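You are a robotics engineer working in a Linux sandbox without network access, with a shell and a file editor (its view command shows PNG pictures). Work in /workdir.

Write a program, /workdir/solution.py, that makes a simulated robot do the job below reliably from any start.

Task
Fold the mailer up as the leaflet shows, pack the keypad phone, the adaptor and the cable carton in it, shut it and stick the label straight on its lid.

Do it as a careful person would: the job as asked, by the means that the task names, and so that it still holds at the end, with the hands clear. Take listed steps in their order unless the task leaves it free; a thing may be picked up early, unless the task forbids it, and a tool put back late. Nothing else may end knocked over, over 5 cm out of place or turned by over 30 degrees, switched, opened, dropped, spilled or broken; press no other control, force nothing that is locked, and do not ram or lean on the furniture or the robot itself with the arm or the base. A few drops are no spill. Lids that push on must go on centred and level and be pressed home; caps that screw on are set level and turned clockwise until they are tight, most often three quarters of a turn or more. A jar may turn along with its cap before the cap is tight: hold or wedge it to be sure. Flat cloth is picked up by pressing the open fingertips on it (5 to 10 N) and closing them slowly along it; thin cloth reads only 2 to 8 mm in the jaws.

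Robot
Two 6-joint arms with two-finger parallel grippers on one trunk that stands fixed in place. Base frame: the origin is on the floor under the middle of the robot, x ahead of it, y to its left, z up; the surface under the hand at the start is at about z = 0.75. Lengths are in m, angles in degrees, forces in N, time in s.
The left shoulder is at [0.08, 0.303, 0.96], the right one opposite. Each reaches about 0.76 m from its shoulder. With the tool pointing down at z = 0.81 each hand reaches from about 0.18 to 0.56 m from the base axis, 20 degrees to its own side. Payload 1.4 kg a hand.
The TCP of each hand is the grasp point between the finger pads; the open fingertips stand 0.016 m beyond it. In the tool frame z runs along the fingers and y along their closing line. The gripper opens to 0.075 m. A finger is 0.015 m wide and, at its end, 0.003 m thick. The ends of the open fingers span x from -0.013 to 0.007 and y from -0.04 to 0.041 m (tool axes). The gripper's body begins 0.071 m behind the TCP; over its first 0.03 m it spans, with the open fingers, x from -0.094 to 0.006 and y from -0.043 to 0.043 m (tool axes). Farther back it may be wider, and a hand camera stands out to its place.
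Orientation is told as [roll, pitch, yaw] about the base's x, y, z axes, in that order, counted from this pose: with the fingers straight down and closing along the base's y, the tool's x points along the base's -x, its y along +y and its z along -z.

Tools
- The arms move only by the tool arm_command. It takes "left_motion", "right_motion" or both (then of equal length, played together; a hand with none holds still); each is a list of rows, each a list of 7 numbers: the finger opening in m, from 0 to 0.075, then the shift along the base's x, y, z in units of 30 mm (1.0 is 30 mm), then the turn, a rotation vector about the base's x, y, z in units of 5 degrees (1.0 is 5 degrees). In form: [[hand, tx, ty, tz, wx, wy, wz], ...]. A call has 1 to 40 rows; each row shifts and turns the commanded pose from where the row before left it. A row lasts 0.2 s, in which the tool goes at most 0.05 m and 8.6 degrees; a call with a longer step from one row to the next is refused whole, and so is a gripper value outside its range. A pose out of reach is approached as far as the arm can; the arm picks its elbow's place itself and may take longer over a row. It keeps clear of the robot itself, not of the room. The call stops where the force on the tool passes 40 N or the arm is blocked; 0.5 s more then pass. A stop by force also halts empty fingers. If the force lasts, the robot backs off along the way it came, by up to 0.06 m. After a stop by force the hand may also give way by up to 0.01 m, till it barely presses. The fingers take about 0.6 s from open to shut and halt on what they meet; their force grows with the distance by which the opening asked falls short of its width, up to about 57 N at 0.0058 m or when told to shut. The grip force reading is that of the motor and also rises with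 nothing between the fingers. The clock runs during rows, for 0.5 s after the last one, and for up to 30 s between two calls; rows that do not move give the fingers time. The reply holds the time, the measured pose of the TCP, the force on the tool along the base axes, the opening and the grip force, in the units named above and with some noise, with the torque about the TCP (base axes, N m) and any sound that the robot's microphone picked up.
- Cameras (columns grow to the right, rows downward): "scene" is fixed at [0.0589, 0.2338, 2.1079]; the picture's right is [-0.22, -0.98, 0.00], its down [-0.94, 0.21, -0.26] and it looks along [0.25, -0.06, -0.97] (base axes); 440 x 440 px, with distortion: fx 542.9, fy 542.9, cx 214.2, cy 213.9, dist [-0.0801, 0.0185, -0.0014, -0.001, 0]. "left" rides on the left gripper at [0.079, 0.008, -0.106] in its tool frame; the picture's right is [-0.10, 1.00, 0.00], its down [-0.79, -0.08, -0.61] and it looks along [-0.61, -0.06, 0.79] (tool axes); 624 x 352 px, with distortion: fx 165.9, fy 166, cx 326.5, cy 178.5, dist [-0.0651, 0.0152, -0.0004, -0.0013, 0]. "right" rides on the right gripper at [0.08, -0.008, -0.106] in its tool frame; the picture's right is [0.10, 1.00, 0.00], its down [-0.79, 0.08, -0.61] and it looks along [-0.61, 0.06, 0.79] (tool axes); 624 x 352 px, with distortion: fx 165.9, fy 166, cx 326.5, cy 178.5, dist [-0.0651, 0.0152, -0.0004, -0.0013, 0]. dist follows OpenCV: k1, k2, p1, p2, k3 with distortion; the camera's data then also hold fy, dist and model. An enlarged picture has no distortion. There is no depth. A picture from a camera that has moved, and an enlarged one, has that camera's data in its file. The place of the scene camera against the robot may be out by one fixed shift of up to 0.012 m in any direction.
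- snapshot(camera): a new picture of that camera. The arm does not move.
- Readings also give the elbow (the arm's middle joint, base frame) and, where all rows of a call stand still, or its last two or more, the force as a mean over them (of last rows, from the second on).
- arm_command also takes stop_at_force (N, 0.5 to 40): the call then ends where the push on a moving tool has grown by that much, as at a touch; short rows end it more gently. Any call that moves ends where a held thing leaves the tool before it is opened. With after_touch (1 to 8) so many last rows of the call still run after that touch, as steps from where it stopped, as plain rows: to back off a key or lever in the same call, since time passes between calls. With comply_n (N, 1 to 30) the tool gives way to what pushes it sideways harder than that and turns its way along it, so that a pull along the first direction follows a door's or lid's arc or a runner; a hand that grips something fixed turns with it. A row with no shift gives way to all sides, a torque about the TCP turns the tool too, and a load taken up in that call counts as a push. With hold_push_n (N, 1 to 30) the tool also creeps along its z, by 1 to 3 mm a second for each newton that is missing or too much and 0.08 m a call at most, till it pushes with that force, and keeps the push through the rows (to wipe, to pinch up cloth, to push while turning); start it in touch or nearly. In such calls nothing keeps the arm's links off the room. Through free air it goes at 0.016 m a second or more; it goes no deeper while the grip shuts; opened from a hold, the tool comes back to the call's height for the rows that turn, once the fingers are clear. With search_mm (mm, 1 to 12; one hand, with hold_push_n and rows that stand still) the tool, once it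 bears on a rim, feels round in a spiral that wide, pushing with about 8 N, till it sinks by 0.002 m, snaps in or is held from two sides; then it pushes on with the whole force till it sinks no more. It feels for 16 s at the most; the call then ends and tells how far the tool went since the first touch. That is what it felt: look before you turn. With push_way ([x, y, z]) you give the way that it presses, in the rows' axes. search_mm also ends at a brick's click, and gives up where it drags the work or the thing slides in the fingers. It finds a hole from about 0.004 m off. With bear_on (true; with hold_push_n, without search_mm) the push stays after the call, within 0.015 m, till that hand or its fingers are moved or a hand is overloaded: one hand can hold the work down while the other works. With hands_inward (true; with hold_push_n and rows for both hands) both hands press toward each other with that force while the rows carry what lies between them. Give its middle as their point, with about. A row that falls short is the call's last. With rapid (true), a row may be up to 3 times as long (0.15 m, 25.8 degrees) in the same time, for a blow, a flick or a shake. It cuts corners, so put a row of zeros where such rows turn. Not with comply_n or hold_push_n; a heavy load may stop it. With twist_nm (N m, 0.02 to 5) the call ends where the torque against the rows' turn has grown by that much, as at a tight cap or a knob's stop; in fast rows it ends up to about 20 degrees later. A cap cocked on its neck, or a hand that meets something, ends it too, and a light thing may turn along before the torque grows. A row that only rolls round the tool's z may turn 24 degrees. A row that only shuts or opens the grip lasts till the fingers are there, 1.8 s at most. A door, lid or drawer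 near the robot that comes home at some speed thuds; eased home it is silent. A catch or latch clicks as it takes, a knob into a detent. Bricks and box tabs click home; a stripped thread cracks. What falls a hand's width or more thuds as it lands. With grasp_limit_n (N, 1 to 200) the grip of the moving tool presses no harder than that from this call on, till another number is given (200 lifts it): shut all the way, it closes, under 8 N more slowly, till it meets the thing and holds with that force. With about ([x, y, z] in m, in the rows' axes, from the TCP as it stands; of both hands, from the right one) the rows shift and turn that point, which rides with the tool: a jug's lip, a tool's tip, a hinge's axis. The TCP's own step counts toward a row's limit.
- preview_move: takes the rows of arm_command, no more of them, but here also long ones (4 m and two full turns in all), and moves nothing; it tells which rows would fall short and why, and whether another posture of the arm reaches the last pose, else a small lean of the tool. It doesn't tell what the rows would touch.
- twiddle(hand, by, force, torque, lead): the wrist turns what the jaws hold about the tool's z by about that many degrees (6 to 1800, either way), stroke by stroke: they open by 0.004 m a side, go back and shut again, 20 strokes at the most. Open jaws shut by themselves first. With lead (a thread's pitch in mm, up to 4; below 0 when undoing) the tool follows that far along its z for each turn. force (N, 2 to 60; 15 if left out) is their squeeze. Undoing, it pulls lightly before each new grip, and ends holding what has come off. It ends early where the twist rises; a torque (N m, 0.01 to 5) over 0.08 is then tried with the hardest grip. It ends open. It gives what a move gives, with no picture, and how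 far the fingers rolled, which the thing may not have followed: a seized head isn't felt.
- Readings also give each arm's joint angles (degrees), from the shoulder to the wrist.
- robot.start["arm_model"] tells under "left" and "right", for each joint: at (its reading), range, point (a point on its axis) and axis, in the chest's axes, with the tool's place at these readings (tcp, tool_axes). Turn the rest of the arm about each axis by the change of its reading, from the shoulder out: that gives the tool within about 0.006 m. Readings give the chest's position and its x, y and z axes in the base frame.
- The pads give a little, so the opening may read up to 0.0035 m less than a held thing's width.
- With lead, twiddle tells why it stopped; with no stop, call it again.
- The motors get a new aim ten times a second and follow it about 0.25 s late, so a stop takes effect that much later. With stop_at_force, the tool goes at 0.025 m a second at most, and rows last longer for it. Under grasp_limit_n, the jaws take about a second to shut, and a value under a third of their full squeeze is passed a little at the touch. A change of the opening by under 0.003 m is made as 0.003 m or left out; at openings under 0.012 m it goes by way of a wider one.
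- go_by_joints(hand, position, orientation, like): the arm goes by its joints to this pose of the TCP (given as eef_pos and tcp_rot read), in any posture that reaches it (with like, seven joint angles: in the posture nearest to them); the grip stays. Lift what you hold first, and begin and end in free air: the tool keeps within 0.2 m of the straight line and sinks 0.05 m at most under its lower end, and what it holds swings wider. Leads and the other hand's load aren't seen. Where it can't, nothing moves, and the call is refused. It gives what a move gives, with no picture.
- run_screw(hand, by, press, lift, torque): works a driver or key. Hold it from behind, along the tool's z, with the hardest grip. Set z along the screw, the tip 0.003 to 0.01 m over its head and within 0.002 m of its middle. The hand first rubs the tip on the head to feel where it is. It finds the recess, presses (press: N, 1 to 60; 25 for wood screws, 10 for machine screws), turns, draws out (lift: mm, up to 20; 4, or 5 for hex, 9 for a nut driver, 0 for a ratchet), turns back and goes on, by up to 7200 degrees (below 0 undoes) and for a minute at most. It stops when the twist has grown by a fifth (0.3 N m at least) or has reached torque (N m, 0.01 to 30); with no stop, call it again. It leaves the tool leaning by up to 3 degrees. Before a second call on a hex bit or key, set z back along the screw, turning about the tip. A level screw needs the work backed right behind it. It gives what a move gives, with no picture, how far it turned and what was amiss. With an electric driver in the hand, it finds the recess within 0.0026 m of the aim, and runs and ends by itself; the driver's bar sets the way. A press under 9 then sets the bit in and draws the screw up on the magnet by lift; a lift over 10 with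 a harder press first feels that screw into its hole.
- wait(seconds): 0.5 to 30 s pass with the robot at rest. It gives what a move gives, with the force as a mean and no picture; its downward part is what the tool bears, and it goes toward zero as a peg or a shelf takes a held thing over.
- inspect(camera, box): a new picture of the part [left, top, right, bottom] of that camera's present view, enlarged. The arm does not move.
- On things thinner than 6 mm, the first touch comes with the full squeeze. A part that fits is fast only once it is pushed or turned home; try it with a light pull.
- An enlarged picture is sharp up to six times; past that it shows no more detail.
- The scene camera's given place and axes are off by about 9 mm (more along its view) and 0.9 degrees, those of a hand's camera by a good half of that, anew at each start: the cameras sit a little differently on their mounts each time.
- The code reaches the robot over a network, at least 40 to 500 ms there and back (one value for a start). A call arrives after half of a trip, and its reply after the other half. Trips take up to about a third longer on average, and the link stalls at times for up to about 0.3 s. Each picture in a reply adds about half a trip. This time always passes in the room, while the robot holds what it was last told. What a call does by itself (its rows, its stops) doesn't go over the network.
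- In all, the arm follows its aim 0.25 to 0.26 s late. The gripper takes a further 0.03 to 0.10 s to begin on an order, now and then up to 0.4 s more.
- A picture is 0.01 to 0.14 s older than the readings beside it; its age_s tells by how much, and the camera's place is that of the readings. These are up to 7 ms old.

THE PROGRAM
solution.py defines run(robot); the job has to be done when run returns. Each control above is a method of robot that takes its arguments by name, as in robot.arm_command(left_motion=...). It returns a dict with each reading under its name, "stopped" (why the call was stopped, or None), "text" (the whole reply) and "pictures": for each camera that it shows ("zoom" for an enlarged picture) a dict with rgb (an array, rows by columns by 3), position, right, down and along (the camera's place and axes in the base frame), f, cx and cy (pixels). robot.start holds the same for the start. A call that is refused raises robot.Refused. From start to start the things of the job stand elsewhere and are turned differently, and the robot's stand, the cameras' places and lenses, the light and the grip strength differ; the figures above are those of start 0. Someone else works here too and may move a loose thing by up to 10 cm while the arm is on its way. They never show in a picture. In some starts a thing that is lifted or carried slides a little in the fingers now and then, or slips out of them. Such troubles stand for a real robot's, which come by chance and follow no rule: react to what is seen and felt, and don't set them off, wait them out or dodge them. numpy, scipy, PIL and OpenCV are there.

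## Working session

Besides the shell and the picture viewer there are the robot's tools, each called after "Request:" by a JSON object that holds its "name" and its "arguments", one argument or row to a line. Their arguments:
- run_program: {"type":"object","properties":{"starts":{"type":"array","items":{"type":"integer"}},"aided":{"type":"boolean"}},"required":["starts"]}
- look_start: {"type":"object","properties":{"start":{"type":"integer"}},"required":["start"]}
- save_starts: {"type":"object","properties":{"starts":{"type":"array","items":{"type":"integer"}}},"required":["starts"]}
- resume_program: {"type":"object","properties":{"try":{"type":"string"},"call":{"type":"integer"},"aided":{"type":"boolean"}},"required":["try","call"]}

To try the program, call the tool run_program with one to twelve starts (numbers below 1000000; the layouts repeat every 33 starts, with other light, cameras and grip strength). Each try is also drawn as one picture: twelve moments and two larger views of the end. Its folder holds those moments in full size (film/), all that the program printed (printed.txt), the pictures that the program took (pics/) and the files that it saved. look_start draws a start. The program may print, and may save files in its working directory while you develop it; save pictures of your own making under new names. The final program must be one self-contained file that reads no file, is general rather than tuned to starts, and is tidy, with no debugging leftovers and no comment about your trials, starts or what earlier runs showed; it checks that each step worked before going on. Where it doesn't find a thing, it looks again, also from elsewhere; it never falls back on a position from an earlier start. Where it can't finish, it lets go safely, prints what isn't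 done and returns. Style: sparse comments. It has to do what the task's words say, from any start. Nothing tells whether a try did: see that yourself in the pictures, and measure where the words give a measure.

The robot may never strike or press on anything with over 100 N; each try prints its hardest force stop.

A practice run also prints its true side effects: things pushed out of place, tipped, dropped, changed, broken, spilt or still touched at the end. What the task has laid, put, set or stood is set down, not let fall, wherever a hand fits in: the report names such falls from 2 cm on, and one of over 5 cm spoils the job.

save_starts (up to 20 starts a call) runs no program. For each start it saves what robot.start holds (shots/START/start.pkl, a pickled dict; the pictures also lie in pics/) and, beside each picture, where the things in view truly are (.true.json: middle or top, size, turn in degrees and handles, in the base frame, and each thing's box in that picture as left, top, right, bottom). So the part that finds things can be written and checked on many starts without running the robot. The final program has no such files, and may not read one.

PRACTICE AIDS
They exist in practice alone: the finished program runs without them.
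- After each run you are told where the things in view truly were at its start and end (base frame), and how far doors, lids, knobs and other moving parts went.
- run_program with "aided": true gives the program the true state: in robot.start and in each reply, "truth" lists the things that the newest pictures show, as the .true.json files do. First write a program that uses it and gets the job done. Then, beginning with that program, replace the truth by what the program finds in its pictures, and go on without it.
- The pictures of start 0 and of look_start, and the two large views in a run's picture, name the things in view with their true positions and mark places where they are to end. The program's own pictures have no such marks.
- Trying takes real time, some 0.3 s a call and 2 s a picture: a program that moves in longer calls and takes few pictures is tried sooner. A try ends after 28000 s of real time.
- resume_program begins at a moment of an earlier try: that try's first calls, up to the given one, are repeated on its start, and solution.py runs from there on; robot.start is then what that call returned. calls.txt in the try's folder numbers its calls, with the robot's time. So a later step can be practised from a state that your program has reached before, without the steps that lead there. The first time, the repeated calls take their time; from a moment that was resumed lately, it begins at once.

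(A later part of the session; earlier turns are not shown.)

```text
truly, at the end (base frame, m): mailer middle [0.282, 0.042, 0.751], turned -72.0 degrees; keypad phone middle [0.543, 0.298, 0.758], turned -120.0 degrees; mailer inside top [0.286, 0.043, 0.753], turned -72.0 degrees; adaptor middle [0.368, 0.37, 0.761], turned 91.0 degrees; cable carton middle [0.654, 0.294, 0.759], turned 137.0 degrees; label middle [0.428, -0.308, 0.825], turned -72.0 degrees; blue lead middle [0.303, 0.563, 0.752]; green lead middle [0.303, 0.451, 0.752]; blue plug middle [0.411, 0.539, 0.755], turned -90.0 degrees; blue plug middle [0.41, 0.587, 0.754], turned -90.0 degrees; green plug middle [0.412, 0.475, 0.756], turned -90.0 degrees; yellow plug middle [0.414, 0.649, 0.755], turned -90.0 degrees; green plug middle [0.412, 0.427, 0.756], turned -90.0 degrees; label feeder middle [0.476, -0.291, 0.787], turned -72.0 degrees; mailer left inner wall middle [0.222, 0.229, 0.752], turned to 0.0 degrees (shut 90.0, open 0.0); mailer left lid wing middle [0.331, 0.17, 0.863], turned to 3.1 degrees (shut 90.0, open 0.0)
truly, parts that move: mailer left inner wall turns from 90 (shut) to 0 (open) degrees: 0 at the start, 0 to 0 on the way, 0 at the end; mailer front wall turns from 90 (shut) to 0 (open) degrees: -0 at the start, -0 to 100 on the way, 40 at the end; mailer right outer wall turns from 90 (shut) to 0 (open) degrees: -0 at the start, -0 to 2.7 on the way, 0 at the end; mailer left wall top turns from 90 (shut) to 0 (open) degrees: 0 at the start, -0.1 to 0 on the way, -0.1 at the end; mailer right front ear turns from 90 (shut) to 0 (open) degrees: -0 at the start, -0 to 0.1 on the way, 0.1 at the end; mailer left outer wall turns from 90 (shut) to 0 (open) degrees: -0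 at the start, -0 to 1.9 on the way, 0 at the end; mailer left back ear turns from 90 (shut) to 0 (open) degrees: 0 at the start, -7.4 to 1.2 on the way, -0.1 at the end; mailer back wall turns from 90 (shut) to 0 (open) degrees: -0 at the start, -0 to 140.9 on the way, 73.4 at the end
exception in fold_left_ears

start 113: the program ran to its end; ended at 1037 s after 606 calls; force stops 0; side effects: none; picture: runs/097_start113/film.png
truly, at the start (base frame, m): mailer middle [0.368, 0.135, 0.751], turned -85.0 degrees; keypad phone middle [0.323, 0.42, 0.758], turned 140.0 degrees; mailer inside top [0.372, 0.136, 0.753], turned -85.0 degrees; adaptor middle [0.55, 0.33, 0.761], turned -119.0 degrees; cable carton middle [0.453, 0.349, 0.759], turned -92.0 degrees; label middle [0.484, -0.156, 0.825], turned -83.0 degrees; mailer left front ear middle [0.274, 0.244, 0.751], turned to -0.0 degrees (shut 90.0, open 0.0); mailer left wall top middle [0.354, 0.297, 0.751], turned to 0.0 degrees (shut 90.0, open 0.0); mailer left inner wall middle [0.351, 0.331, 0.751], turned to 0.0 degrees (shut 90.0, open 0.0); mailer left outer wall middle [0.357, 0.262, 0.751], turned to -0.0 degrees (shut 90.0, open 0.0); mailer front wall middle [0.283, 0.128, 0.751], turned to 0.0 degrees (shut 90.0, open 0.0); mailer left back ear middle [0.442, 0.258, 0.751], turned to 0.0 degrees (shut 90.0, open 0.0); mailer back wall middle [0.454, 0.143, 0.751], turned to -0.0 degrees (shut 90.0, open 0.0); label feeder middle [0.535, -0.15, 0.787], turned -83.0 degrees; mailer left lid wing middle [0.528, 0.257, 0.751], turned to 0.0 degrees (shut 90.0, open 0.0); mailer right inner wall middle [0.385, -0.061, 0.751], turned to 0.0 degrees (shut 90.0, open 0.0)
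truly, at the end (base frame, m): mailer middle [0.379, 0.065, 0.751], turned -85.0 degrees; adaptor middle [0.384, 0.033, 0.781], turned -88.0 degrees; cable carton middle [0.381, 0.094, 0.779], turned -85.0 degrees; label middle [0.376, 0.063, 0.814], turned -84.0 degrees; green lead middle [0.353, 0.551, 0.752]; blue lead middle [0.353, 0.663, 0.752]; green plug middle [0.462, 0.575, 0.756], turned -90.0 degrees; green plug middle [0.462, 0.527, 0.756], turned -90.0 degrees; blue plug middle [0.461, 0.639, 0.755], turned -90.0 degrees; blue plug middle [0.46, 0.687, 0.754], turned -90.0 degrees; yellow plug middle [0.464, 0.749, 0.755], turned -90.0 degrees
truly, parts that move: mailer left front ear turns from 90 (shut) to 0 (open) degrees: -0 at the start, -0 to 172 on the way, 89.5 at the end; mailer left wall top turns from 90 (shut) to 0 (open) degrees: 0 at the start, -0.1 to 97.4 on the way, 81.4 at the end; mailer left inner wall turns from 90 (shut) to 0 (open) degrees: 0 at the start, 0 to 104.2 on the way, 97.8 at the end; mailer left outer wall turns from 90 (shut) to 0 (open) degrees: -0 at the start, -0.1 to 90.4 on the way, 89.6 at the end; mailer front wall turns from 90 (shut) to 0 (open) degrees: 0 at the start, 0 to 103 on the way, 89.3 at the end; mailer left back ear turns from 90 (shut) to 0 (open) degrees: 0 at the start, -13.6 to 163.1 on the way, 89.5 at the end; mailer back wall turns from 90 (shut) to 0 (open) degrees: -0 at the start, -0 to 143.7 on the way, 91 at the end; mailer left lid wing turns from 90 (shut) to 0 (open) degrees: 0 at the start, 0 to 172 on the way, 89.9 at the end
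all steps
```

```bash
cd /workdir; grep -n "^####" runs/097_start125/log.txt; tail -150 runs/097_start125/log.txt | cut -c1-210
```

```text
12:#### survey call 21 t=29 real 47
75:#### make_room call 70 t=111 real 148
117:#### place_blank call 149 t=233 real 331
211:#### fold_ends call 224 t=384 real 550
282:#### FAIL fold_left_ears Traceback (most recent call last):
168 follow+5 R[-80 -55 41] F[-1 2 -2] w60 m[1 0 6] 0 t5 bw=5 fw=17
169 follow+5 R[-79 -56 28] F[-3 -1 0] w28 m[2 -1 7] 0 t6 bw=6 fw=21
170 follow+5 R[-78 -57 28] F[-4 0 0] w28 m[2 -1 8] 0 t7 bw=7 fw=21
171 follow+5 R[-77 -57 29] F[-4 -2 0] w28 m[2 -1 8] 0 t7 bw=7 fw=21
172 follow+5 R[-76 -55 30] F[-3 0 -1] w28 m[2 -1 9] 0 t8 bw=8 fw=21
173 scoop_fro+13 R[-68 -54 36] F[-2 -1 0] w2 g55 m[2 -1 8] 0 t7 bw=7 fw=44
   .scoop_front True
174 follow+5 R[-63 -53 56] F[0 0 -3] w2 g55 m[4 -1 18] 0 t17 bw=17 fw=38 low=2
175 follow+5 R[-54 -53 78] F[4 2 -7] w2 g55 m[8 -1 29] 0 t30 bw=29 fw=30 low=2
176 follow+5 R[-40 -54 96] F[6 3 -9] w2 g55 m[14 -2 37] 0 t40 bw=40 fw=26
177 follow+5 R[-23 -55 111] F[3 3 -9] w2 g55 m[20 -2 45] 0 t50 bw=49 fw=22
178 follow+5 R[-3 -56 123] F[-1 0 -9] w2 g55 m[28 -3 50] 1 t59 bw=58 fw=20
179 follow+5 R[3 -56 127] F[0 1 -10] w2 g55 m[31 -3 52] 1 t62 bw=60 fw=16 l=2
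180 follow+5 R[6 -56 128] F[1 3 -10] w2 g55 m[32 -3 53] 1 t63 bw=62 fw=14 l=2
181 follow+5 R[8 -56 129] F[1 2 -10] w2 g55 m[33 -3 53] 2 t64 bw=63 fw=13 l=2
182 crack_bac+5 R[-52 -54 84] F[2 1 -1] w2 g54 m[9 -2 32] 0 t34 bw=33 fw=26 low=2
183 let_go+3 L[88 127 97] F[1 -1 -1] w0 m[9 -2 32] 0 t33 fw=26
184 crack_bac+9 R[-41 -53 39] F[-3 -3 2] w2 g55 m[5 1 9] 0 t7 fw=100
185 crack_bac+10 R[-74 -55 30] F[1 0 1] w2 g55 m[-2 -2 5] 0 t3 fw=51
   .measure 0.41 (0.358 0.049 -2) err [0 1 5] 0 t3 {'back': 24.2, 'lid': 0.0} [33.3, 1.0, 50.7]
   track [358.  49.] -2.0 {'back': 24} True
186 seen m[0 1 5] 0 t3 fw=51
187 tilt_back+10 L[165 132 120] F[4 2 -1] w50 m[0 1 4] 0 t3 fw=51
188 tilt_back+11 L[166 81 53] F[4 1 -1] w47 m[0 0 5] 0 t3 bw=29 fw=51 llwg=2
189 tilt_back+13 R[-62 -55 51] F[-1 0 -1] w70 m[0 -1 2] -1 bw=28 fw=50
190 tilt_back+15 R[-78 -56 136] F[0 -1 -1] w70 m[0 -1 2] -1 bw=28 fw=50
191 hold+2 R[-29 -59 118] F[-1 0 1] w0 m[0 -1 2] -1 bw=28 fw=50
192 hold+3 R[-33 -63 5] F[-3 -3 16] w0 m[1 0 1] 0 bw=28 fw=50
193 hold+5 R[-36 -65 0] F[-6 -5 25] w0 m[1 0 1] 0 bw=28 fw=50
194 tilt_back+17 L[160 70 67] F[0 0 -1] w47 m[1 -1 1] -1 bw=35 fw=50 llwg=6
195 follow+5 L[131 68 96] F[4 0 -3] w47 m[2 -1 1] -1 bw=48 fw=50 llwg=12 l=2
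196 follow+5 L[95 67 114] F[4 3 -2] w47 m[2 -1 1] -1 bw=61 fw=50 llwg=15 l=4
197 follow+5 L[62 69 126] F[3 1 -1] w47 m[2 0 1] -1 bw=76 fw=50 llwg=6 l=5
198 follow+5 L[26 70 127] F[2 2 -1] w47 m[2 0 1] -1 bw=92 fw=50 llwg=4 l=5
199 follow+5 L[-12 68 121] F[3 1 -2] w47 m[2 0 1] -1 bw=110 fw=50 llwg=3 l=5
200 tilt_back+20 L[131 140 98] F[-2 -2 0] w47 m[2 0 1] -1 bw=49 fw=50 llwg=3
201 let_go+3 R[-28 -61 116] F[0 0 -1] w0 m[3 1 1] -1 fw=50 llwg=3
   .measure 0.46 (0.359 0.049 -3) err [2 1 1] -0 t0 {'back': 49.0, 'lid': 0.0} [49.3, 0.8, 49.6]
   track [359.  49.] -2.9 {'back': 49} True
202 seen m[2 1 1] -0 fw=50 llwg=3
203 raise_bac+3 L[155 157 81] F[-4 -2 1] w0 m[2 1 1] -0 bw=48 fw=50 llwg=3
204 hold+2 R[-15 -190 115] F[-2 0 -1] w0 m[2 1 1] -0 llwg=3
  [205] >> right hand out of reach, approached as far as the arm can: row 10 (row 10: the arm would meet the robot's body; short by 0.009 m and 2.0 degrees)
205 hold+3 R[-18 -192 4] F[-1 1 11] w0 m[2 1 2] -0 llwg=3
  [206] >> right hand out of reach, approached as far as the arm can: row 2 (row 2: the arm would meet the robot's body; short by 0.024 m and 4.0 degrees)
206 hold+5 R[-18 -192 4] F[-1 0 14] w0 m[2 1 2] -0 llwg=3
207 hold+5 R[-18 -192 4] F[-1 1 13] w0 m[2 1 2] -0 llwg=3
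208 raise_bac+5 L[135 77 97] F[2 1 -1] w0 m[2 1 8] -0 t3 bw=60 llwg=5 row=2
209 follow+5 L[88 75 115] F[1 0 0] w0 m[2 1 9] -0 t4 bw=77 llwg=7 l=2 row=2
210 follow+5 L[53 63 126] F[3 2 -1] w0 m[2 0 12] -0 t5 bw=94 llwg=4 l=3 row=3
211 follow+5 L[13 44 116] F[3 0 0] w0 m[1 1 2] -0 bw=112 llwg=3 l=4
212 follow+5 L[-17 30 92] F[3 0 0] w0 m[1 1 2] -0 bw=130 fw=49 llwg=3 l=4
213 follow+5 L[-14 29 66] F[2 1 4] w0 m[1 1 2] -0 bw=138 fw=49 llwg=3 l=9 rbe=-3
214 follow+5 L[-8 24 53] F[4 0 7] w0 m[1 1 2] -0 bw=141 fw=49 lbe=-7 llwg=3 l=11 rbe=-8
  [215] STOP stopped in row 2 (right hand): the force on the tool passed its limit at 40 N (the readings are from after the stop); the commanded pose is now the measured one [1.4, 0.7, -0.6] [0.9, -0.3, -1.3]
  [216] >> right hand out of reach, approached as far as the arm can: row 3 (row 3: the arm would meet the robot's body; short by 0.012 m and 2.0 degrees)
216 recover+7 R[-16 -190 4] F[-2 0 12] w0 m[-72 -8 2] 23 bw=90 llwg=3
217 move+23 L[-36 52 13] F[3 0 2] w0 m[-72 -8 2] 23 bw=100 llwg=3
217 follow+5 L[-36 52 13] F[3 0 2] w0 m[-72 -8 2] 23 bw=100 llwg=3
218 follow+5 L[-24 36 30] F[0 0 -1] w0 m[-72 -8 2] 23 bw=96 llwg=3
219 raise_bac+12 L[83 69 124] F[-2 -1 0] w0 m[-72 -8 2] 23 bw=75 llwg=3
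220 let_go+3 L[85 159 147] F[-3 -2 1] w0 m[-72 -8 2] 23 llwg=3
221 let_go+3 R[-19 -193 125] F[-1 1 -2] w0 m[-72 -8 1] 23 llwg=3
   ~park l[-2  1 -8] r[2 4 2]
   .measure 0.09 (0.296 0.048 17) err [-9 -1  1] 2 t0 {'back': 77.8, 'lid': 0.0} [74.6, 0.6, 49.3]
   .measure 0.34 (0.285 0.044 20) err [2 0 1] -1 t0 {'back': 74.6, 'lid': 0.0} [74.6, 0.6, 49.3]
   track [285.  44.] 19.8 {'back': 75} True
224 seen m[2 0 1] -1 llwg=3
#### fold_ends call 224 t=384 real 550
224 #### m[2 0 1] -1 llwg=3
== ckpt fold_ends call 224
   .see_front False 49.3
225 take_fron+10 R[-80 -44 112] F[1 -1 0] w75 m[2 0 1] -1 bw=74 fw=47
  [226] >> right hand out of reach, approached as far as the arm can: row 2 (row 2: the arm would meet the robot's body; short by 0.011 m and 0.0 degrees)
226 follow+5 R[-81 -43 90] F[0 0 2] w75 m[2 0 1] -1 bw=74 fw=47
  [227] >> right hand out of reach, approached as far as the arm can: row 2 (row 2: the arm would meet the robot's body; short by 0.009 m and 1.0 degrees)
227 take_fron+13 R[-79 -41 86] F[-1 0 1] w71 m[2 0 1] -1 bw=74 fw=47
228 take_fron+14 R[-66 -43 32] F[-1 0 0] w0 m[2 0 1] -1 bw=74 fw=47
229 release+2 R[-66 -43 32] F[-1 -1 -1] w0 m[2 0 1] -1 bw=74 fw=47
230 release+3 R[-64 -42 33] F[-1 0 0] w26 m[0 0 1] -1 bw=74 fw=43
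231 let_go+3 R[-86 -92 128] F[0 0 -2] w26 m[0 0 1] -1 bw=74 fw=43
   ~park r[4 3 4]
   .measure 0.25 (0.283 0.042 19) err [3 1 1] 0 t0 {'back': 73.8, 'lid': 0.0} [73.9, 0.6, 43.3]
   track [283.  42.] 18.8 {'back': 74} True
233 seen m[3 1 1] 0 llwg=3
   .see_front False 43.3
234 take_fron+10 R[-80 -43 113] F[0 -1 0] w73 m[3 1 1] 0 bw=74 fw=43
  [235] >> right hand out of reach, approached as far as the arm can: row 2 (row 2: the arm would meet the robot's body; short by 0.014 m and 0.0 degrees)
235 follow+5 R[-82 -43 94] F[0 -1 2] w73 m[3 1 1] 0 bw=74 fw=43
  [236] >> right hand out of reach, approached as far as the arm can: row 2 (row 2: the arm would meet the robot's body; short by 0.01 m and 1.0 degrees)
236 take_fron+13 R[-80 -41 90] F[0 -1 0] w73 m[3 1 1] 0 bw=74 fw=43
237 take_fron+14 R[-67 -42 33] F[-1 0 1] w0 m[3 1 1] 0 bw=74 fw=43
238 release+2 R[-66 -42 33] F[0 -1 1] w0 m[3 1 1] 0 bw=74 fw=43
239 release+3 R[-65 -42 33] F[0 -1 1] w26 m[0 0 1] -1 bw=74 fw=41
240 let_go+3 R[-86 -91 126] F[-1 1 -2] w26 m[0 0 1] -1 bw=74 fw=41
   ~park r[4 3 3]
   .measure 0.26 (0.282 0.041 18) err [1 0 1] -0 t0 {'back': 73.8, 'lid': 0.0} [73.5, 0.6, 40.6]
   track [282.  41.] 18.2 {'back': 74} True
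242 seen m[1 0 1] -0 llwg=3
   .see_front False 40.6
243 take_fron+10 R[-82 -45 111] F[-1 -2 -1] w73 m[1 0 1] -0 bw=74 fw=41
  [244] >> right hand out of reach, approached as far as the arm can: row 2 (row 2: the arm would meet the robot's body; short by 0.015 m and 0.0 degrees)
244 follow+5 R[-80 -43 93] F[0 0 1] w73 m[1 0 1] -0 bw=74 fw=41
  [245] >> right hand out of reach, approached as far as the arm can: row 2 (row 2: the arm would meet the robot's body; short by 0.013 m and 1.0 degrees)
245 take_fron+13 R[-77 -40 90] F[0 0 1] w73 m[1 0 1] -0 bw=74 fw=41
  [246] >> right hand out of reach, approached as far as the arm can: row 2 (row 2: the arm would meet the robot's body; short by 0.003 m and 0.0 degrees)
246 take_fron+14 R[-77 -43 78] F[-2 -1 0] w58 m[1 0 1] -0 bw=74 fw=41
   ~park r[3 4 2]
   .measure 0.26 (0.282 0.041 18) err [1 0 1] -0 t0 {'back': 73.8, 'lid': 0.0} [73.5, 0.6, 40.6]
   track [282.  41.] 18.2 {'back': 74} True
248 seen m[1 0 1] -0 llwg=3
   .see_front False 40.6
249 take_fron+10 R[-81 -44 113] F[-1 -2 0] w75 m[1 0 1] -0 bw=74 fw=41
  [250] >> right hand out of reach, approached as far as the arm can: row 2 (row 2: the arm would meet the robot's body; short by 0.017 m and 0.0 degrees)
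250 follow+5 R[-81 -44 96] F[0 0 1] w75 m[1 0 1] -0 bw=74 fw=41
  [251] >> right hand out of reach, approached as far as the arm can: row 2 (row 2: the arm would meet the robot's body; short by 0.015 m and 1.0 degrees)
251 take_fron+13 R[-79 -41 91] F[-1 0 1] w71 m[1 0 1] -0 bw=74 fw=41
252 take_fron+14 R[-67 -43 33] F[-1 1 1] w0 m[1 0 1] -0 bw=74 fw=41
253 release+2 R[-67 -43 33] F[-2 -1 1] w0 m[1 0 1] -0 bw=74 fw=41
254 release+3 R[-65 -42 33] F[-1 -1 0] w27 m[0 1 1] -0 bw=73 fw=40
255 let_go+3 R[-87 -91 128] F[-1 -1 -2] w27 m[0 1 1] -0 bw=73 fw=40
   ~park r[4 4 1]
   .measure 0.25 (0.282 0.041 18) err [1 1 1] -0 t0 {'back': 73.8, 'lid': 0.0} [73.4, 0.6, 40.0]
   track [282.  41.] 18.2 {'back': 74} True
257 seen m[1 1 1] -0 llwg=3
   .see_front False 40.0
258 take_fron+10 R[-81 -44 113] F[-1 -1 0] w75 m[1 1 1] -0 bw=73 fw=40
  [259] >> right hand out of reach, approached as far as the arm can: row 2 (row 2: the arm would meet the robot's body; short by 0.017 m and 0.0 degrees)
259 follow+5 R[-82 -44 99] F[0 0 2] w75 m[1 1 1] -0 bw=73 fw=40
  [260] >> right hand out of reach, approached as far as the arm can: row 2 (row 2: the arm would meet the robot's body; short by 0.015 m and 1.0 degrees)
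260 take_fron+13 R[-79 -42 95] F[0 -1 0] w71 m[1 1 1] -0 bw=73 fw=40
261 take_fron+14 R[-67 -44 36] F[-1 0 0] w0 m[1 1 1] -0 bw=73 fw=40
262 release+2 R[-66 -44 36] F[-1 -1 1] w0 m[1 1 1] -0 bw=73 fw=40
263 release+3 R[-64 -42 36] F[-1 0 0] w26 m[1 1 1] -0 bw=73 fw=40
264 let_go+3 R[-87 -92 131] F[0 0 -2] w26 m[1 1 1] -0 bw=73 fw=40
   ~park r[6 5 0]
   .measure 0.25 (0.282 0.041 18) err [1 1 1] -0 t0 {'back': 73.8, 'lid': 0.0} [73.4, 0.6, 40.0]
   track [282.  41.] 18.2 {'back': 74} True
266 seen m[1 1 1] -0 llwg=3
#### FAIL fold_left_ears Traceback (most recent call last):
  File "solution.py", line 2693, in steps
    try: step()
         ~~~~^^
  File "solution.py", line 2346, in fold_left_ears
    self.secure("right", "ears", self.take_front)
    ~~~~~~~~~~~^^^^^^^^^^^^^^^^^^^^^^^^^^^^^^^^^^
  File "solution.py", line 1683, in secure
    raise Trouble("the mailer could not be taken in hand")
<run_path>.Trouble: the mailer could not be taken in hand
```

```bash
cd /workdir && cat src/d_job.py src/h_label.py
```

```text
PARK = {"left": (0.23, 0.55, 0.98), "right": (0.25, -0.48, 0.98)}


def lean(hand, pitch=0.0, roll=0.0, yaw=0.0, swing=0.0):
    """A tool turned by yaw towards the other hand, its top leant out to its own side and to the robot,
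    and the whole then swung round from that side towards the robot."""
    return rz(SIDE[hand] * swing) @ ry(-pitch) @ rx(-SIDE[hand] * roll) @ rz(-SIDE[hand] * yaw)


def parked(hand):
    return Pose(vec(*PARK[hand]), rz(SIDE[hand] * 30) @ DOWN, OPEN)


class Job:
    def __init__(self, robot):
        self.rig = Rig(robot)
        self.arm = self.rig.arm
        self.eyes = Eyes(self.rig)
        self.mailer = Mailer(Frame(0.4, 0, 0))
        self.things = things_to_pack()
        self.label = self.room = self.plan = self.relief = None
        self.ear_shift = dict.fromkeys(HANDS, 0.0)

    @property
    def frame(self):
        return self.mailer.frame

    def pose(self, *arguments, **named):
        return self.mailer.frame.pose(*arguments, **named)

    def park(self, *hands):
        away = {h: parked(h) for h in hands if np.linalg.norm(self.arm[h].aim.p - PARK[h]) > 0.002}
        for _ in range(4):
            if not away or self.rig.move(0.04, 7.5, **away):
                break
            for hand in away:
                self.rig.nudge(hand, (0.02, 0, 0.05), 0.03)
        else:
            return
        for arm in (self.arm[h] for h in away):
            if np.linalg.norm(arm.lag) > 0.011 and not arm.bias.any():
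                arm.rejoin()

    def views(self, regions, hands):
        """Pictures of these round regions of the bench, and then of the bench as these hands see it."""
        for centre, radius in regions:
            yield self.eyes.overview(centre, radius), centre, radius
        for hand, (x, y, yaw) in itertools.product(hands, ((0.36, 0.38, 0), (0.3, 0.3, -35))):
            self.rig.move(0.04, 7.5, **{hand: Pose(vec(x, SIDE[hand] * y, 1.02), rz(SIDE[hand] * yaw) @ DOWN, OPEN)})
            view = self.eyes.look(hand)
            self.park(hand)
            yield view, vec(0.48, SIDE[hand] * 0.25, BENCH), 0.3

    def find_blank(self):
        for view, _, _ in self.views([(vec(x, 0, BENCH), radius) for x, radius in ((0.45, 0.45), (0.5, 0.36), (0.45, 0.55))], HANDS):
            score, mailer = search_blank(view)
            x, _, share = fit_outline(lambda x: ([view], mailer.varied(x)), vec(0.02, 0.02, 0.1), (6, 4, 3))
            if score > 0.6 and share > 0.3:
                self.mailer = mailer.varied(x)
                return
        raise Trouble("the flat mailer is not to be seen")

    def measure(self, names, span, variants=({},)):
        """The share of the mailer that is seen, and the best fitting variant with its place and these folds measured."""
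        view = self.eyes.overview(self.frame.out((0.02, 0, 0.03)), 0.24 + span)
        relief, free = Relief(view, self.room.edge), tuple(dict.fromkeys(("lid" if self.mailer.folds["right outer"] else "back", *names)))
        rough = [guess for folds in variants
                 for guess in relief.guesses(Mailer(self.frame, self.mailer.folds | folds), free if span > 0.1 else names, span)]
        mailer, share = max((relief.match(mailer, free) for mailer in rough), key=lambda found: found[1])
        return share, mailer, relief

    def track(self, *names, variants=({},)):
        """Follows the mailer, looking farther afield if need be; says whether it was seen."""
        found = self.measure(names, 0.03, variants)
        if found[0] < 0.24:
            found = max(found, self.measure(names, 0.12, variants), key=lambda found: found[0])
        share, mailer, self.relief = found
        if share > 0.15:
            self.mailer = mailer
        return share > 0.15

    def find(self, *names):
        """Follows the mailer with the hands out of the way."""
        self.park(*HANDS)
        if not (self.track(*names) or self.track("back", "lid", *names)):
            raise Trouble("the mailer is not to be seen")

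    def see_folds(self, *names):
        """Reads these folds off the last picture of the mailer."""
        for name in names:
            self.mailer.folds[name] = self.relief.fold(self.mailer, name, range(-15, 111, 5), 0.7)

    def see_front(self):
        """Reads off the last picture whether the folded front wall stands, or has sprung back."""
        self.mailer.folds["front"] = self.relief.fold(self.mailer, "front", (49, 86))
        return self.mailer.folds["front"] > 60

    def calibrate(self, frame, places):
        shots, tips = [self.eyes.take("scene", self.eyes.scene_box(self.frame.out((0.07, 0, 0)), 0.29))], []
        for hand in HANDS:
            close = []
            for u, v, z, *turn in places:
                self.rig.move(0.04, 7.5, **{hand: frame.pose((u, SIDE[hand] * v, z), lean(hand, *turn), OPEN)})
                shots.append(self.eyes.take(hand))
                if turn[0] > 20:
                    close.append(self.eyes.take(hand, (256, 110, 396, 210)))
            px = self.eyes.finger_tips(close) if close else None
            if px is not None:
                tips.append((close[0], px))
            self.rig.nudge(hand, (0, 0, 0.06), 0.04)
            self.park(hand)
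        self.mailer, misfit = self.eyes.calibrate(shots, tips, self.mailer)
        return misfit

    def touch(self, p, turn, force=(0, 0, 0)):
        """The pose of the shut fingers whose lowest corner is at the height of p."""
        R = turn @ DOWN
        return self.pose(vec(*p) + (0, 0, 0.0055 * abs(R[2, 0]) + 0.003 * abs(R[2, 1])), turn, 0, push=force)

    def drag_spots(self, hand, frames):
        """The places on the blank that this hand can follow through the frames, each with its track and pose."""
        for spot in DRAG_SPOTS:
            track = np.array([f.out(spot) for f in frames])
            if (SIDE[hand] * track[:, 1]).min() < -0.07 or track[:, 0].min() < max(0.29, self.room.edge + 0.02):
                continue
            for pitch in (5, 16, 27):
                first = self.touch(spot, rz(-self.frame.yaw) @ lean(hand, pitch, 22, 45))
                poses = [first.shifted(p - track[0]) for p in track]
                if (self.arm[hand].reaches(*(p.shifted(0.03 * first.R[:, 2] + 0.03 * UP) for p in poses))
                        and min(self.room.clearance(hand_cloud(0) @ p.R.T + p.p) for p in poses) > 0.008):
                    yield track, poses, pitch
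                    break

    def drag(self, frames):
        """Presses two fingertips, far apart, on the flat blank and slides it through the frames."""
        frames = [self.frame] + frames
        pairs = [(np.linalg.norm(a[0][0] - b[0][0]) - 0.002 * (a[2] + b[2]), a[1], b[1])
                 for a, b in itertools.product(*(list(self.drag_spots(h, frames)) for h in HANDS))
                 if (a[0] - b[0])[:, 1].min() > 0.11]
        if not pairs:
            return False
        ways, move = dict(zip(HANDS, max(pairs, key=lambda pair: pair[0])[1:])), self.rig.move
        move(0.04, 7.5, **{h: way[0].shifted(0.08 * UP) for h, way in ways.items()})
        moved = move(0.012, **{h: [way[0].shifted(0.01 * UP), way[0], way[0].pushing(-6 * UP)] for h, way in ways.items()})
        for k in range(1, len(frames)):
            for _ in range(3):
                light = [h for h in HANDS if moved and self.arm[h].force[2] < 3]
                for hand in light:
                    ways[hand] = [pose.shifted(-0.003 * UP) for pose in ways[hand]]
                    moved &= self.rig.nudge(hand, -0.003 * UP)
            pulls = {h: 3.2 * (way[k].p - way[k - 1].p) / max(0.004, np.linalg.norm(way[k].p - way[k - 1].p)) for h, way in ways.items()}
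            moved = moved and move(0.012, **{h: [pose.pushing(pulls[h] - 6 * UP) for pose in way[k - 1:k + 1]] for h, way in ways.items()})
        for _ in range(2):
            if moved and max(np.linalg.norm(self.arm[h].lag[:2]) for h in HANDS) > 0.004:
                for hand in HANDS:
                    self.arm[hand].lean_in(2, (1, 1, 0))
                moved = move(0.012, **{h: self.arm[h].aim for h in HANDS})
        for hand in HANDS:
            self.rig.relax(hand)
        ends = {h: arm.aim.eased().shifted(-arm.lag * (1, 1, 0)) for h, arm in self.arm.items()}
        move(0.015, **{h: [end.pushing(-6 * UP), end, end.shifted(0.015 * UP)] for h, end in ends.items()})
        move(0.04, **{h: end.shifted(0.1 * UP) for h, end in ends.items()})
        self.park(*HANDS)
        return True


DRAG_SPOTS = [(u, s * v, Mailer.CARD) for u, v in ((0, 0.2), (0, 0.13), (0, 0.06), (-0.085, 0.115), (-0.09, 0.05), (0.085, 0.115),
                                                   (0.09, 0.04), (0.18, 0.11), (0.17, 0.04), (0.245, 0.04)) for s in (1, -1)]
ROUGH = ((-0.02, 0.06, 0.12, 10, 10, 30), (0.0, 0.12, 0.12, 0, 25, 90))
FINE = ((0.0, 0.22, 0.09, 0, 10, 90), (0.08, 0.15, 0.09, 25, 30, 70), (-0.02, 0.12, 0.09, 0, 40, 90),
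        (-0.11, 0.02, 0.07, 5, 10, 80), (-0.04, -0.03, 0.09, 30, 20, 40), (-0.07, 0.15, 0.06, -5, -10, 0),
        (0.0, 0.08, 0.08, 30, 0, -20), (-0.02, 0.02, 0.04, 15, 0, 0))


LID = 0.0665


class Labeller(Packer):
    def on_label(self, frame, z, w=0.0, back=0.0, left=0.0, tip=0.0, pitch=58):
        """The right fingers on the near right corner of a label that lies at this height."""
        p = (0.014 - LABEL[0] / 2 - back, 0.007 - LABEL[1] / 2 + left, z)
        return frame.pose(p, rx(-tip) @ lean("right", pitch, 38, -90), w)

    def find_label(self):
        for view, centre, radius in self.views([(vec(0.5, -0.27, BENCH), 0.28), (vec(0.5, 0, BENCH), 0.5)], ("right",)):
            score, rough = search_label(view, centre, radius)
            label, _, share = fit_label(view, rough, FEEDER_HEIGHT, vec(0.01, 0.01, 1e-4, 1e-4, 1e-4, 0.1), (8, 4, 3))
            if score > 0.75 and share > 0.5:
                self.label = label
                return
        raise Trouble("the label is not to be seen")

    def pinch_label(self):
        """Takes the label by its corner, where it stands out from the feeder; gives the height at which it did."""
        move, follow, label = self.rig.move, self.rig.follow, self.label
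        move(0.04, 7.5, right=self.on_label(label, FEEDER_HEIGHT + 0.07, 0.03, 0.05, -0.01))
        move(0.02, right=self.on_label(label, FEEDER_HEIGHT + 0.045, 0.03, 0.035, -0.01))
        label, z, share = fit_label(self.eyes.look("right", (236, 60, 436, 220)), label, FEEDER_HEIGHT,
                                    vec(0.015, 0.015, 0.015, 0.03, 0.03, 0.08), (40, 24, 12, 6, 3))
        if share < 0.7:
            return None
        self.label = label
        follow("right", [self.on_label(label, z + 0.008, 0.03, 0.03, -0.01)], 0.02, 0)
        follow("right", [self.on_label(label, z + 0.002, 0.028)], 0.01, 1)
        move(0.005, rest=3, right=self.on_label(label, z + 0.002))
        self.rig.relax("right")
        return z

    def peel_label(self, z):
        way = ((0.01, 0, 0, 0), (0.022, -0.003, 0.003, 5), (0.036, -0.006, 0.008, 10), (0.05, -0.008, 0.014, 14),
               (0.065, -0.01, 0.02, 14), (0.08, -0.01, 0.026, 10), (0.1, 0, 0.03, 0))
        for up, back, left, tip in way:
            moved = self.rig.move(0.008, right=self.on_label(self.label, z + up, 0, back, left, tip))
            if not moved or np.linalg.norm(self.arm["right"].lag) > 0.025:
                return False
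        return True

    def take_label(self):
        for _ in range(5):
            self.find_label()
            z = self.pinch_label()
            if z is not None and self.peel_label(z):
                return
            here = self.arm["right"].actual
            self.rig.move(0.01, rest=1, right=[here.opened(self.arm["right"].aim.w), here.opened(0.03)])
            self.let_go("right", self.label.R @ (-0.06, -0.02, 0.02))
            self.park("right")
        raise Trouble("the label could not be taken off the feeder")

    def see_label(self, near):
        """The label's frame on the lid, if it is seen there."""
        view = self.eyes.overview(near.o + LID * UP, 0.14)
        frame, _, share = fit_label(view, near, LID, vec(0.015, 0.015, 1e-4, 1e-4, 1e-4, 0.15), (24, 14, 8, 4, 3))
        top = Map(view, frame.o, 0.06, 0.002, LID)
        return frame if share > 0.4 and top.mean(top.plain - top.dark, frame, oblong(*LABEL)) > 0.4 else None

    def lay_label(self, goal):
        """Lays the label on the lid and puts it straight; gives the frames in which it is held and seen."""
        move, held = self.rig.move, turned(goal, -2, -0.007)
        move(0.03, right=[self.on_label(held, 0.16), self.on_label(held, LID + 0.052, 0, -0.008, 0, -8)])
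        way = ((0.04, -0.01, -8), (0.03, -0.009, -7), (0.02, -0.005, -4), (0.01, -0.0015, 0))
        move(0.006, right=[self.on_label(held, LID + z, 0, back, 0, tip) for z, back, tip in way])
        for attempt in range(4):
            self.rig.follow("right", [self.on_label(held, LID + 0.004)], 0.006, 0)
            seen = self.see_label(goal)
            if seen is None or seen.near(goal, 0.004, 1.2) or attempt == 3:
                return held, seen
            lifted = self.on_label(held, LID + 0.011)
            held = Frame(*goal.out(seen.into(held.o))[:2], held.yaw + goal.yaw - seen.yaw)
            move(0.006, 3, right=[lifted, self.on_label(held, LID + 0.011)])

    def on_patch(self, place, u, v, over=0.0, force=0.0):
        """The left fingertip on the label."""
        return place.pose((u, v, LID + over), lean("left", 8, 22, 90), 0, (0.006, 0, TIP), -force * UP)

    def dab(self, place, spots):
        for u, v in spots:
            above, on = self.on_patch(place, u, v, 0.009), self.on_patch(place, u, v, force=5)
            self.rig.move(0.02, left=[above, *(self.on_patch(place, u, v, z) for z in (0.004, 0.001)), on.eased(0.5), on, on, above])
            self.arm["left"].lean_in(1.5, (1, 1, 0))

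    def press_label(self, held, place):
        """Tacks the label down with the left hand, takes the right one away, and presses all of it on."""
        move = self.rig.move
        move(0.04, 7.5, left=self.on_patch(place, 0.013, 0.036, 0.08))
        self.rig.follow("left", [self.on_patch(place, 0.013, 0.036, 0.008)], 0.02, 0)
        self.dab(place, [(0.013, 0.036), (0, 0.018), (0.013, 0)])
        for _ in range(3):
            if move(0.004, left=[self.on_patch(place, 0, 0, 0.007), self.on_patch(place, 0, 0, force=8)]):
                break
        move(0.006, rest=1, right=self.on_label(held, LID + 0.014, 0.016, -0.006))
        move(0.006, right=[self.on_label(held, LID + 0.014, 0.016, back, left) for back, left in ((0.004, -0.006), (0.012, -0.014), (0.025, -0.03))])
        move(0.03, right=self.on_label(held, LID + 0.06, 0.016, 0.04, -0.06))
        self.park("right")
        move(0.01, left=self.on_patch(place, 0, 0, 0.007))
        self.dab(place, [(0.0128 * u * (-1) ** v, 0.018 * v) for v in range(2, -3, -1) for u in range(-2, 3)])
        self.let_go("left")
        self.park("left")
```

```bash
cd /workdir && sed -n 1,200p src/e_fold.py
```

```text
FRONT_CREASE, BACK_CREASE = vec(-0.054, 0, 0.0015), vec(0.054, 0, 0.0015)


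def rolled(side):
    return {f"{side} outer": 90, f"{side} top": 81, f"{side} inner": 99, f"{side} front ear": 90, f"{side} back ear": 90}


class Folder(Job):
    def finger(self, p, turn, w=0.0, side=(1, 0, 0), push=(0, 0, 0)):
        """The pose that puts the end of the pad on that side at p."""
        y = np.sign((turn @ DOWN)[:, 1] @ vec(*side)) * w / 2
        return self.pose(p, turn, w, (0, y, TIP), push)

    def hold(self, hand, u, v, turn, force=20, over=0.07):
        on, arm = self.touch((u, v, Mailer.CARD), turn), self.arm[hand]
        self.rig.move(0.04, 7.5, **{hand: on.shifted(over * UP)})
        self.rig.move(0.015, **{hand: [on.shifted(0.006 * UP), on, on.pushing(-0.6 * force * UP)]})
        on = on.shifted(-arm.lag * UP)
        return any(self.rig.move(0.015, **{hand: on.pushing(-share * force * UP)}) for share in (1, 0.75, 0.5))

    def let_go(self, hand, way=0.09 * UP):
        free = self.arm[hand].aim.eased()
        self.rig.relax(hand)
        self.rig.move(0.025, **{hand: [free, free.shifted(0.1 * way), free.shifted(way)]})

    def release(self, hand, w=0.026):
        free = self.arm[hand].aim.eased()
        self.rig.move(0.01, **{hand: free})
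        self.rig.move(0.01, rest=1, **{hand: free.opened(w)})
        self.let_go(hand, -0.09 * free.R[:, 2] + 0.02 * UP)

    def leave(self, *hands):
        """Takes these hands off the mailer and out of the way."""
        for hand in hands:
            if not self.arm[hand].aim.w and self.arm[hand].aim.p[2] < BENCH + 0.075:
                self.release(hand)
        self.park(*hands)

    def squeeze(self, hand):
        return self.rig.reply[hand + "_grasp_force"]

    def pinches(self, hand):
        return not self.arm[hand].aim.w and 0.001 < self.arm[hand].reading.w < 0.012

    def pry_front(self, u):
        """With one finger on the floor and one at the edge, cracks the front crease; says whether the edge came along."""
        def span(angle=0, w=OPEN, far=0, near=0, z=0):
            gap = min(OPEN, w + 0.003)
            pose = self.finger((u, 0.06, Mailer.CARD + z), lean("left", 2.5 - angle, 0, 90), gap, push=(far / 8, 0, -far))
            return pose.pushing(-near * UP, (0, -gap / 2, TIP)).opened(w)

        move, held = self.rig.move, False
        move(0.04, 7.5, left=span(z=0.04))
        self.rig.follow("left", [span(z=0.008)], 0.015, 0)
        move(0.004, left=[span(), span(far=2, near=1), span(far=6, near=2), span(far=15, near=4)])
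        for w in OPEN - 0.0032 * np.arange(1, 6):
            move(1, rest=1, left=span(0, w, 17, 4))
            if self.squeeze("left") > 10.5:
                break
        for angles in ((8, 16, 22), (28, 34)):
            move(1, 8.4, left=[span(angle, w, 19, -4) for angle in angles])
            if self.squeeze("left") < 1.5:
                break
            held = True
        self.rig.relax("left")
        move(0.01, left=[span(angles[-1], w), span(angles[-1], w, z=0.006), span(25, z=0.02), span(10, z=0.07)])
        return held

    def on_front(self, hand, angle, w=0.0, reach=0.036, floor=0, v=0.055, roll=18):
        """Fingers astride the front wall, which stands at this angle on a floor raised about the back crease.

        A wide opening is taken up by the far finger, which keeps the hand off the robot's deck.
        """
        flat = self.pose(FRONT_CREASE + (-reach, SIDE[hand] * v, max(0.0, w / 2 - 0.015)), lean(hand, 90, roll, 90), w)
        return self.frame.swung(self.frame.swung(flat, FRONT_CREASE, ry(angle)), BACK_CREASE, ry(floor))

    def under_front(self, u, z):
        return self.finger((u, -0.055, z), lean("right", 34, 18, 90, 8), 0.07, (-1, 0, 0))

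    def scoop_front(self):
        """With the back wall held down, slips a finger under the front wall; says whether it could pinch it."""
        move, follow = self.rig.move, self.rig.follow
        move(0.04, 7.5, right=self.under_front(-0.128, 0.05))
        self.hold("left", 0.088, 0.07, lean("left", -3, 42, 90))
        follow("right", [self.under_front(-0.128, 0.012)], most=0)
        z = 0.0065
        for u in (-0.126, -0.116, -0.105):
            move(0.005, right=self.under_front(u, z))
            if self.arm["right"].force[2] > 7:
                z += 0.002
                move(right=self.under_front(u, z))
        follow("right", [self.on_front("right", 48, 0.06, 0.047), self.on_front("right", 54, 0.028)], 0.006, 2)
        move(0.008, rest=3, right=self.on_front("right", 54))
        self.rig.relax("right")
        if self.pinches("right"):
            self.mailer.folds["front"] = 50
            return True
        self.release("right")
        self.let_go("left")
        return False

    def crack_back(self):
        """Lifts the floor by the front wall to crack the back crease, then folds the front wall up."""
        move = self.rig.move
        self.rig.follow("right", [self.on_front("right", 54 - 0.68 * f, floor=f) for f in (12, 25, 40, 55, 70)], within=0.004)
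        self.rig.relax("right")
        move(0.012, right=[self.on_front("right", 54 - 0.68 * f, floor=f) for f in (55, 40, 25)])
        self.let_go("left", vec(0, 0.06, 0.09))
        # drawn back, so that the lid rises clear of whatever its end touches
        drawn = [self.on_front("right", a, floor=f).shifted(-0.014 * self.frame.R[:, 0]) for a, f in ((37, 25), (47, 12))]
        move(0.01, right=drawn + [self.on_front("right", a) for a in (54, 70, 88, 108)])
        move(0.01, right=[self.on_front("right", a) for a in (85, 68, 54)])
        self.mailer.folds["back"] = 23
        self.track("back")

    def on_lid(self, angle, w=0.03, v=0.072, behind=0.0015, reach=0.122):
        """Fingers astride the left wing, or shut, with the end of the lower one behind the lid."""
        along, back = vec(cos(angle), 0, sin(angle)), vec(sin(angle), 0, -cos(angle))
        roll = np.interp(angle, (25, 50, 100, 150), (60, 72, 72, 45))
        axis = lean("left", 0, roll, 0, np.interp(angle, (40, 80), (10 + 150 * max(0, self.frame.o[1]), 6)))[:, 2]
        y = unit(cross(axis, ry(max(0, angle - 90)) @ along if w else ry(min(0, angle - 75)) @ back))
        turn = np.column_stack([cross(y, axis), y, axis])
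        p = BACK_CREASE + (0, v, 0) + reach * along + behind * back
        return self.finger(p, turn, w, back) if w else self.pose(p, turn, 0, (0.006, 0, TIP))

    def tilt_back(self):
        """With the floor held down, folds the back wall up by the lid till it stays at half height."""
        move, follow, pinched = self.rig.move, self.rig.follow, self.pinches("right")
        hold_floor = functools.partial(self.hold, "right", -0.03, -0.06, lean("right", 24, 33, 90), 14, 0.11)
        if not pinched:
            hold_floor()
            self.track("back")
        low = np.clip(self.mailer.folds["back"] - 3, 8, 24)
        behind = min(0.024, 0.122 * sin(low) - 0.007)
        outside = self.on_lid(low, 0.05, 0.148, min(0.012, behind))
        move(0.04, 7.5, left=outside.shifted(0.07 * UP))
        move(0.012, left=[outside, self.on_lid(low, 0.05, 0.115, behind), self.on_lid(low + 7, 0.045, 0.09, 0.025)])
        if pinched:
            move(0.008, right=[self.on_front("right", 54, 0.03), self.on_front("right", 57, 0.07, 0.045)])
            away = self.on_front("right", 57, 0.07, 0.074)
            move(0.03, right=[away, away.shifted(0.06 * UP)])
            hold_floor()
        move(0.012, left=self.on_lid(32, 0.045, 0.075, 0.015))
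        follow("left", [self.on_lid(a, 0.045) for a in (46, 62, 78, 95, 112)], 0.015, within=0.008)
        self.rig.relax("left")
        move(0.02, left=[self.on_lid(a, 0.045) for a in (95, 78, 62, 48)] + [self.on_lid(46, 0.045, 0.15, 0.008)])
        self.let_go("right", 0.11 * UP)
        self.mailer.folds["back"] = 49

    def raise_back(self):
        """With the side held down, folds the back wall far over, so that it springs back to upright."""
        move, follow, start = self.rig.move, self.rig.follow, self.mailer.folds["back"] - 5
        move(0.04, 7.5, left=self.on_lid(start, 0, 0.155, 0.008))
        self.hold("right", -0.015, -0.19, lean("right", 22, 8, 0), 19, 0.11)
        move(0.015, left=[self.on_lid(start, 0, 0.1, 0.022), self.on_lid(start + 16, 0, 0.072, 0.012)])
        sweep = ((78, 0.072, 0.122, 0), (96, 0.06, 0.122, 0), (114, 0.045, 0.122, 1), (130, 0.03, 0.115, 2), (142, 0.03, 0.098, 4),
                 (150, 0.03, 0.088, 7), (153, 0.03, 0.084, 13))
        follow("left", [self.on_lid(a, 0, v, reach=r).pushing(-f * UP) for a, v, r, f in sweep], 0.015, 4, 0.03)
        self.rig.relax("left")
        u, _, z = self.frame.into(self.arm["left"].aim.point()) - BACK_CREASE
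        back = ((148, 0.03, 0.085), (135, 0.04, 0.09), (120, 0.05, 0.1), (100, 0.06, 0.11), (80, 0.07, 0.12))
        move(0.02, left=[self.on_lid(a, 0, v, reach=r) for a, v, r in back if a < max(90, np.degrees(np.arctan2(z, u)) + 5)])
        self.let_go("left", self.frame.R @ vec(0, 0.09, 0.02))
        self.let_go("right", 0.12 * UP)
        self.mailer.folds["back"] = 80

    def grip(self, hand, angle, w=0.0, reach=0.034):
        return self.on_front(hand, angle, w, reach, v=0.04, roll=32)

    def take_front(self, hand):
        """Pinches the front wall, from higher up where the robot's deck is in the way, and stands it up."""
        self.see_front()
        angle, move = self.mailer.folds["front"], self.rig.move
        edge = FRONT_CREASE + ry(angle) @ (-0.062, 0, 0)
        for steeper in range(0, 21, 5):
            way = [self.frame.swung(self.grip(hand, angle, w, reach), edge, ry(steeper)) for w, reach in ((OPEN, 0.072), (0.06, 0.046))]
            way += [self.grip(hand, angle + steeper + 4, 0.03), self.grip(hand, angle + steeper + 6)]
            if self.arm[hand].reaches(*way):
                break
        if not move(0.04, 7.5, **{hand: way[0].shifted(0.05 * UP)}):
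            return
        self.rig.follow(hand, way[:1], 0.02, 0)
        move(0.01, **{hand: way[1:3]})
        move(0.008, rest=3, **{hand: way[3]})
        if self.pinches(hand):
            self.stand_front(hand, 84)

    def stand_front(self, hand, angle, force=12):
        self.rig.move(0.01, **{hand: self.grip(hand, angle).pushing(-force * UP)})
        self.mailer.folds["front"] = angle

    def on_panel(self, name, folds, flat, turn, push=0.0):
        """The shut fingers at a point given on the flat blank, carried along with this panel by these folds."""
        R, t = Mailer(self.frame, self.mailer.folds | folds).placements()[name]
        return self.pose(self.frame.into(R @ vec(*flat) + t), turn, 0).pushing(push * R[:, 2])

    def fold_ear(self, hand, wall, loose=False):
        name, s = f"{hand} {wall} ear", 1 if wall == "back" else -1
```

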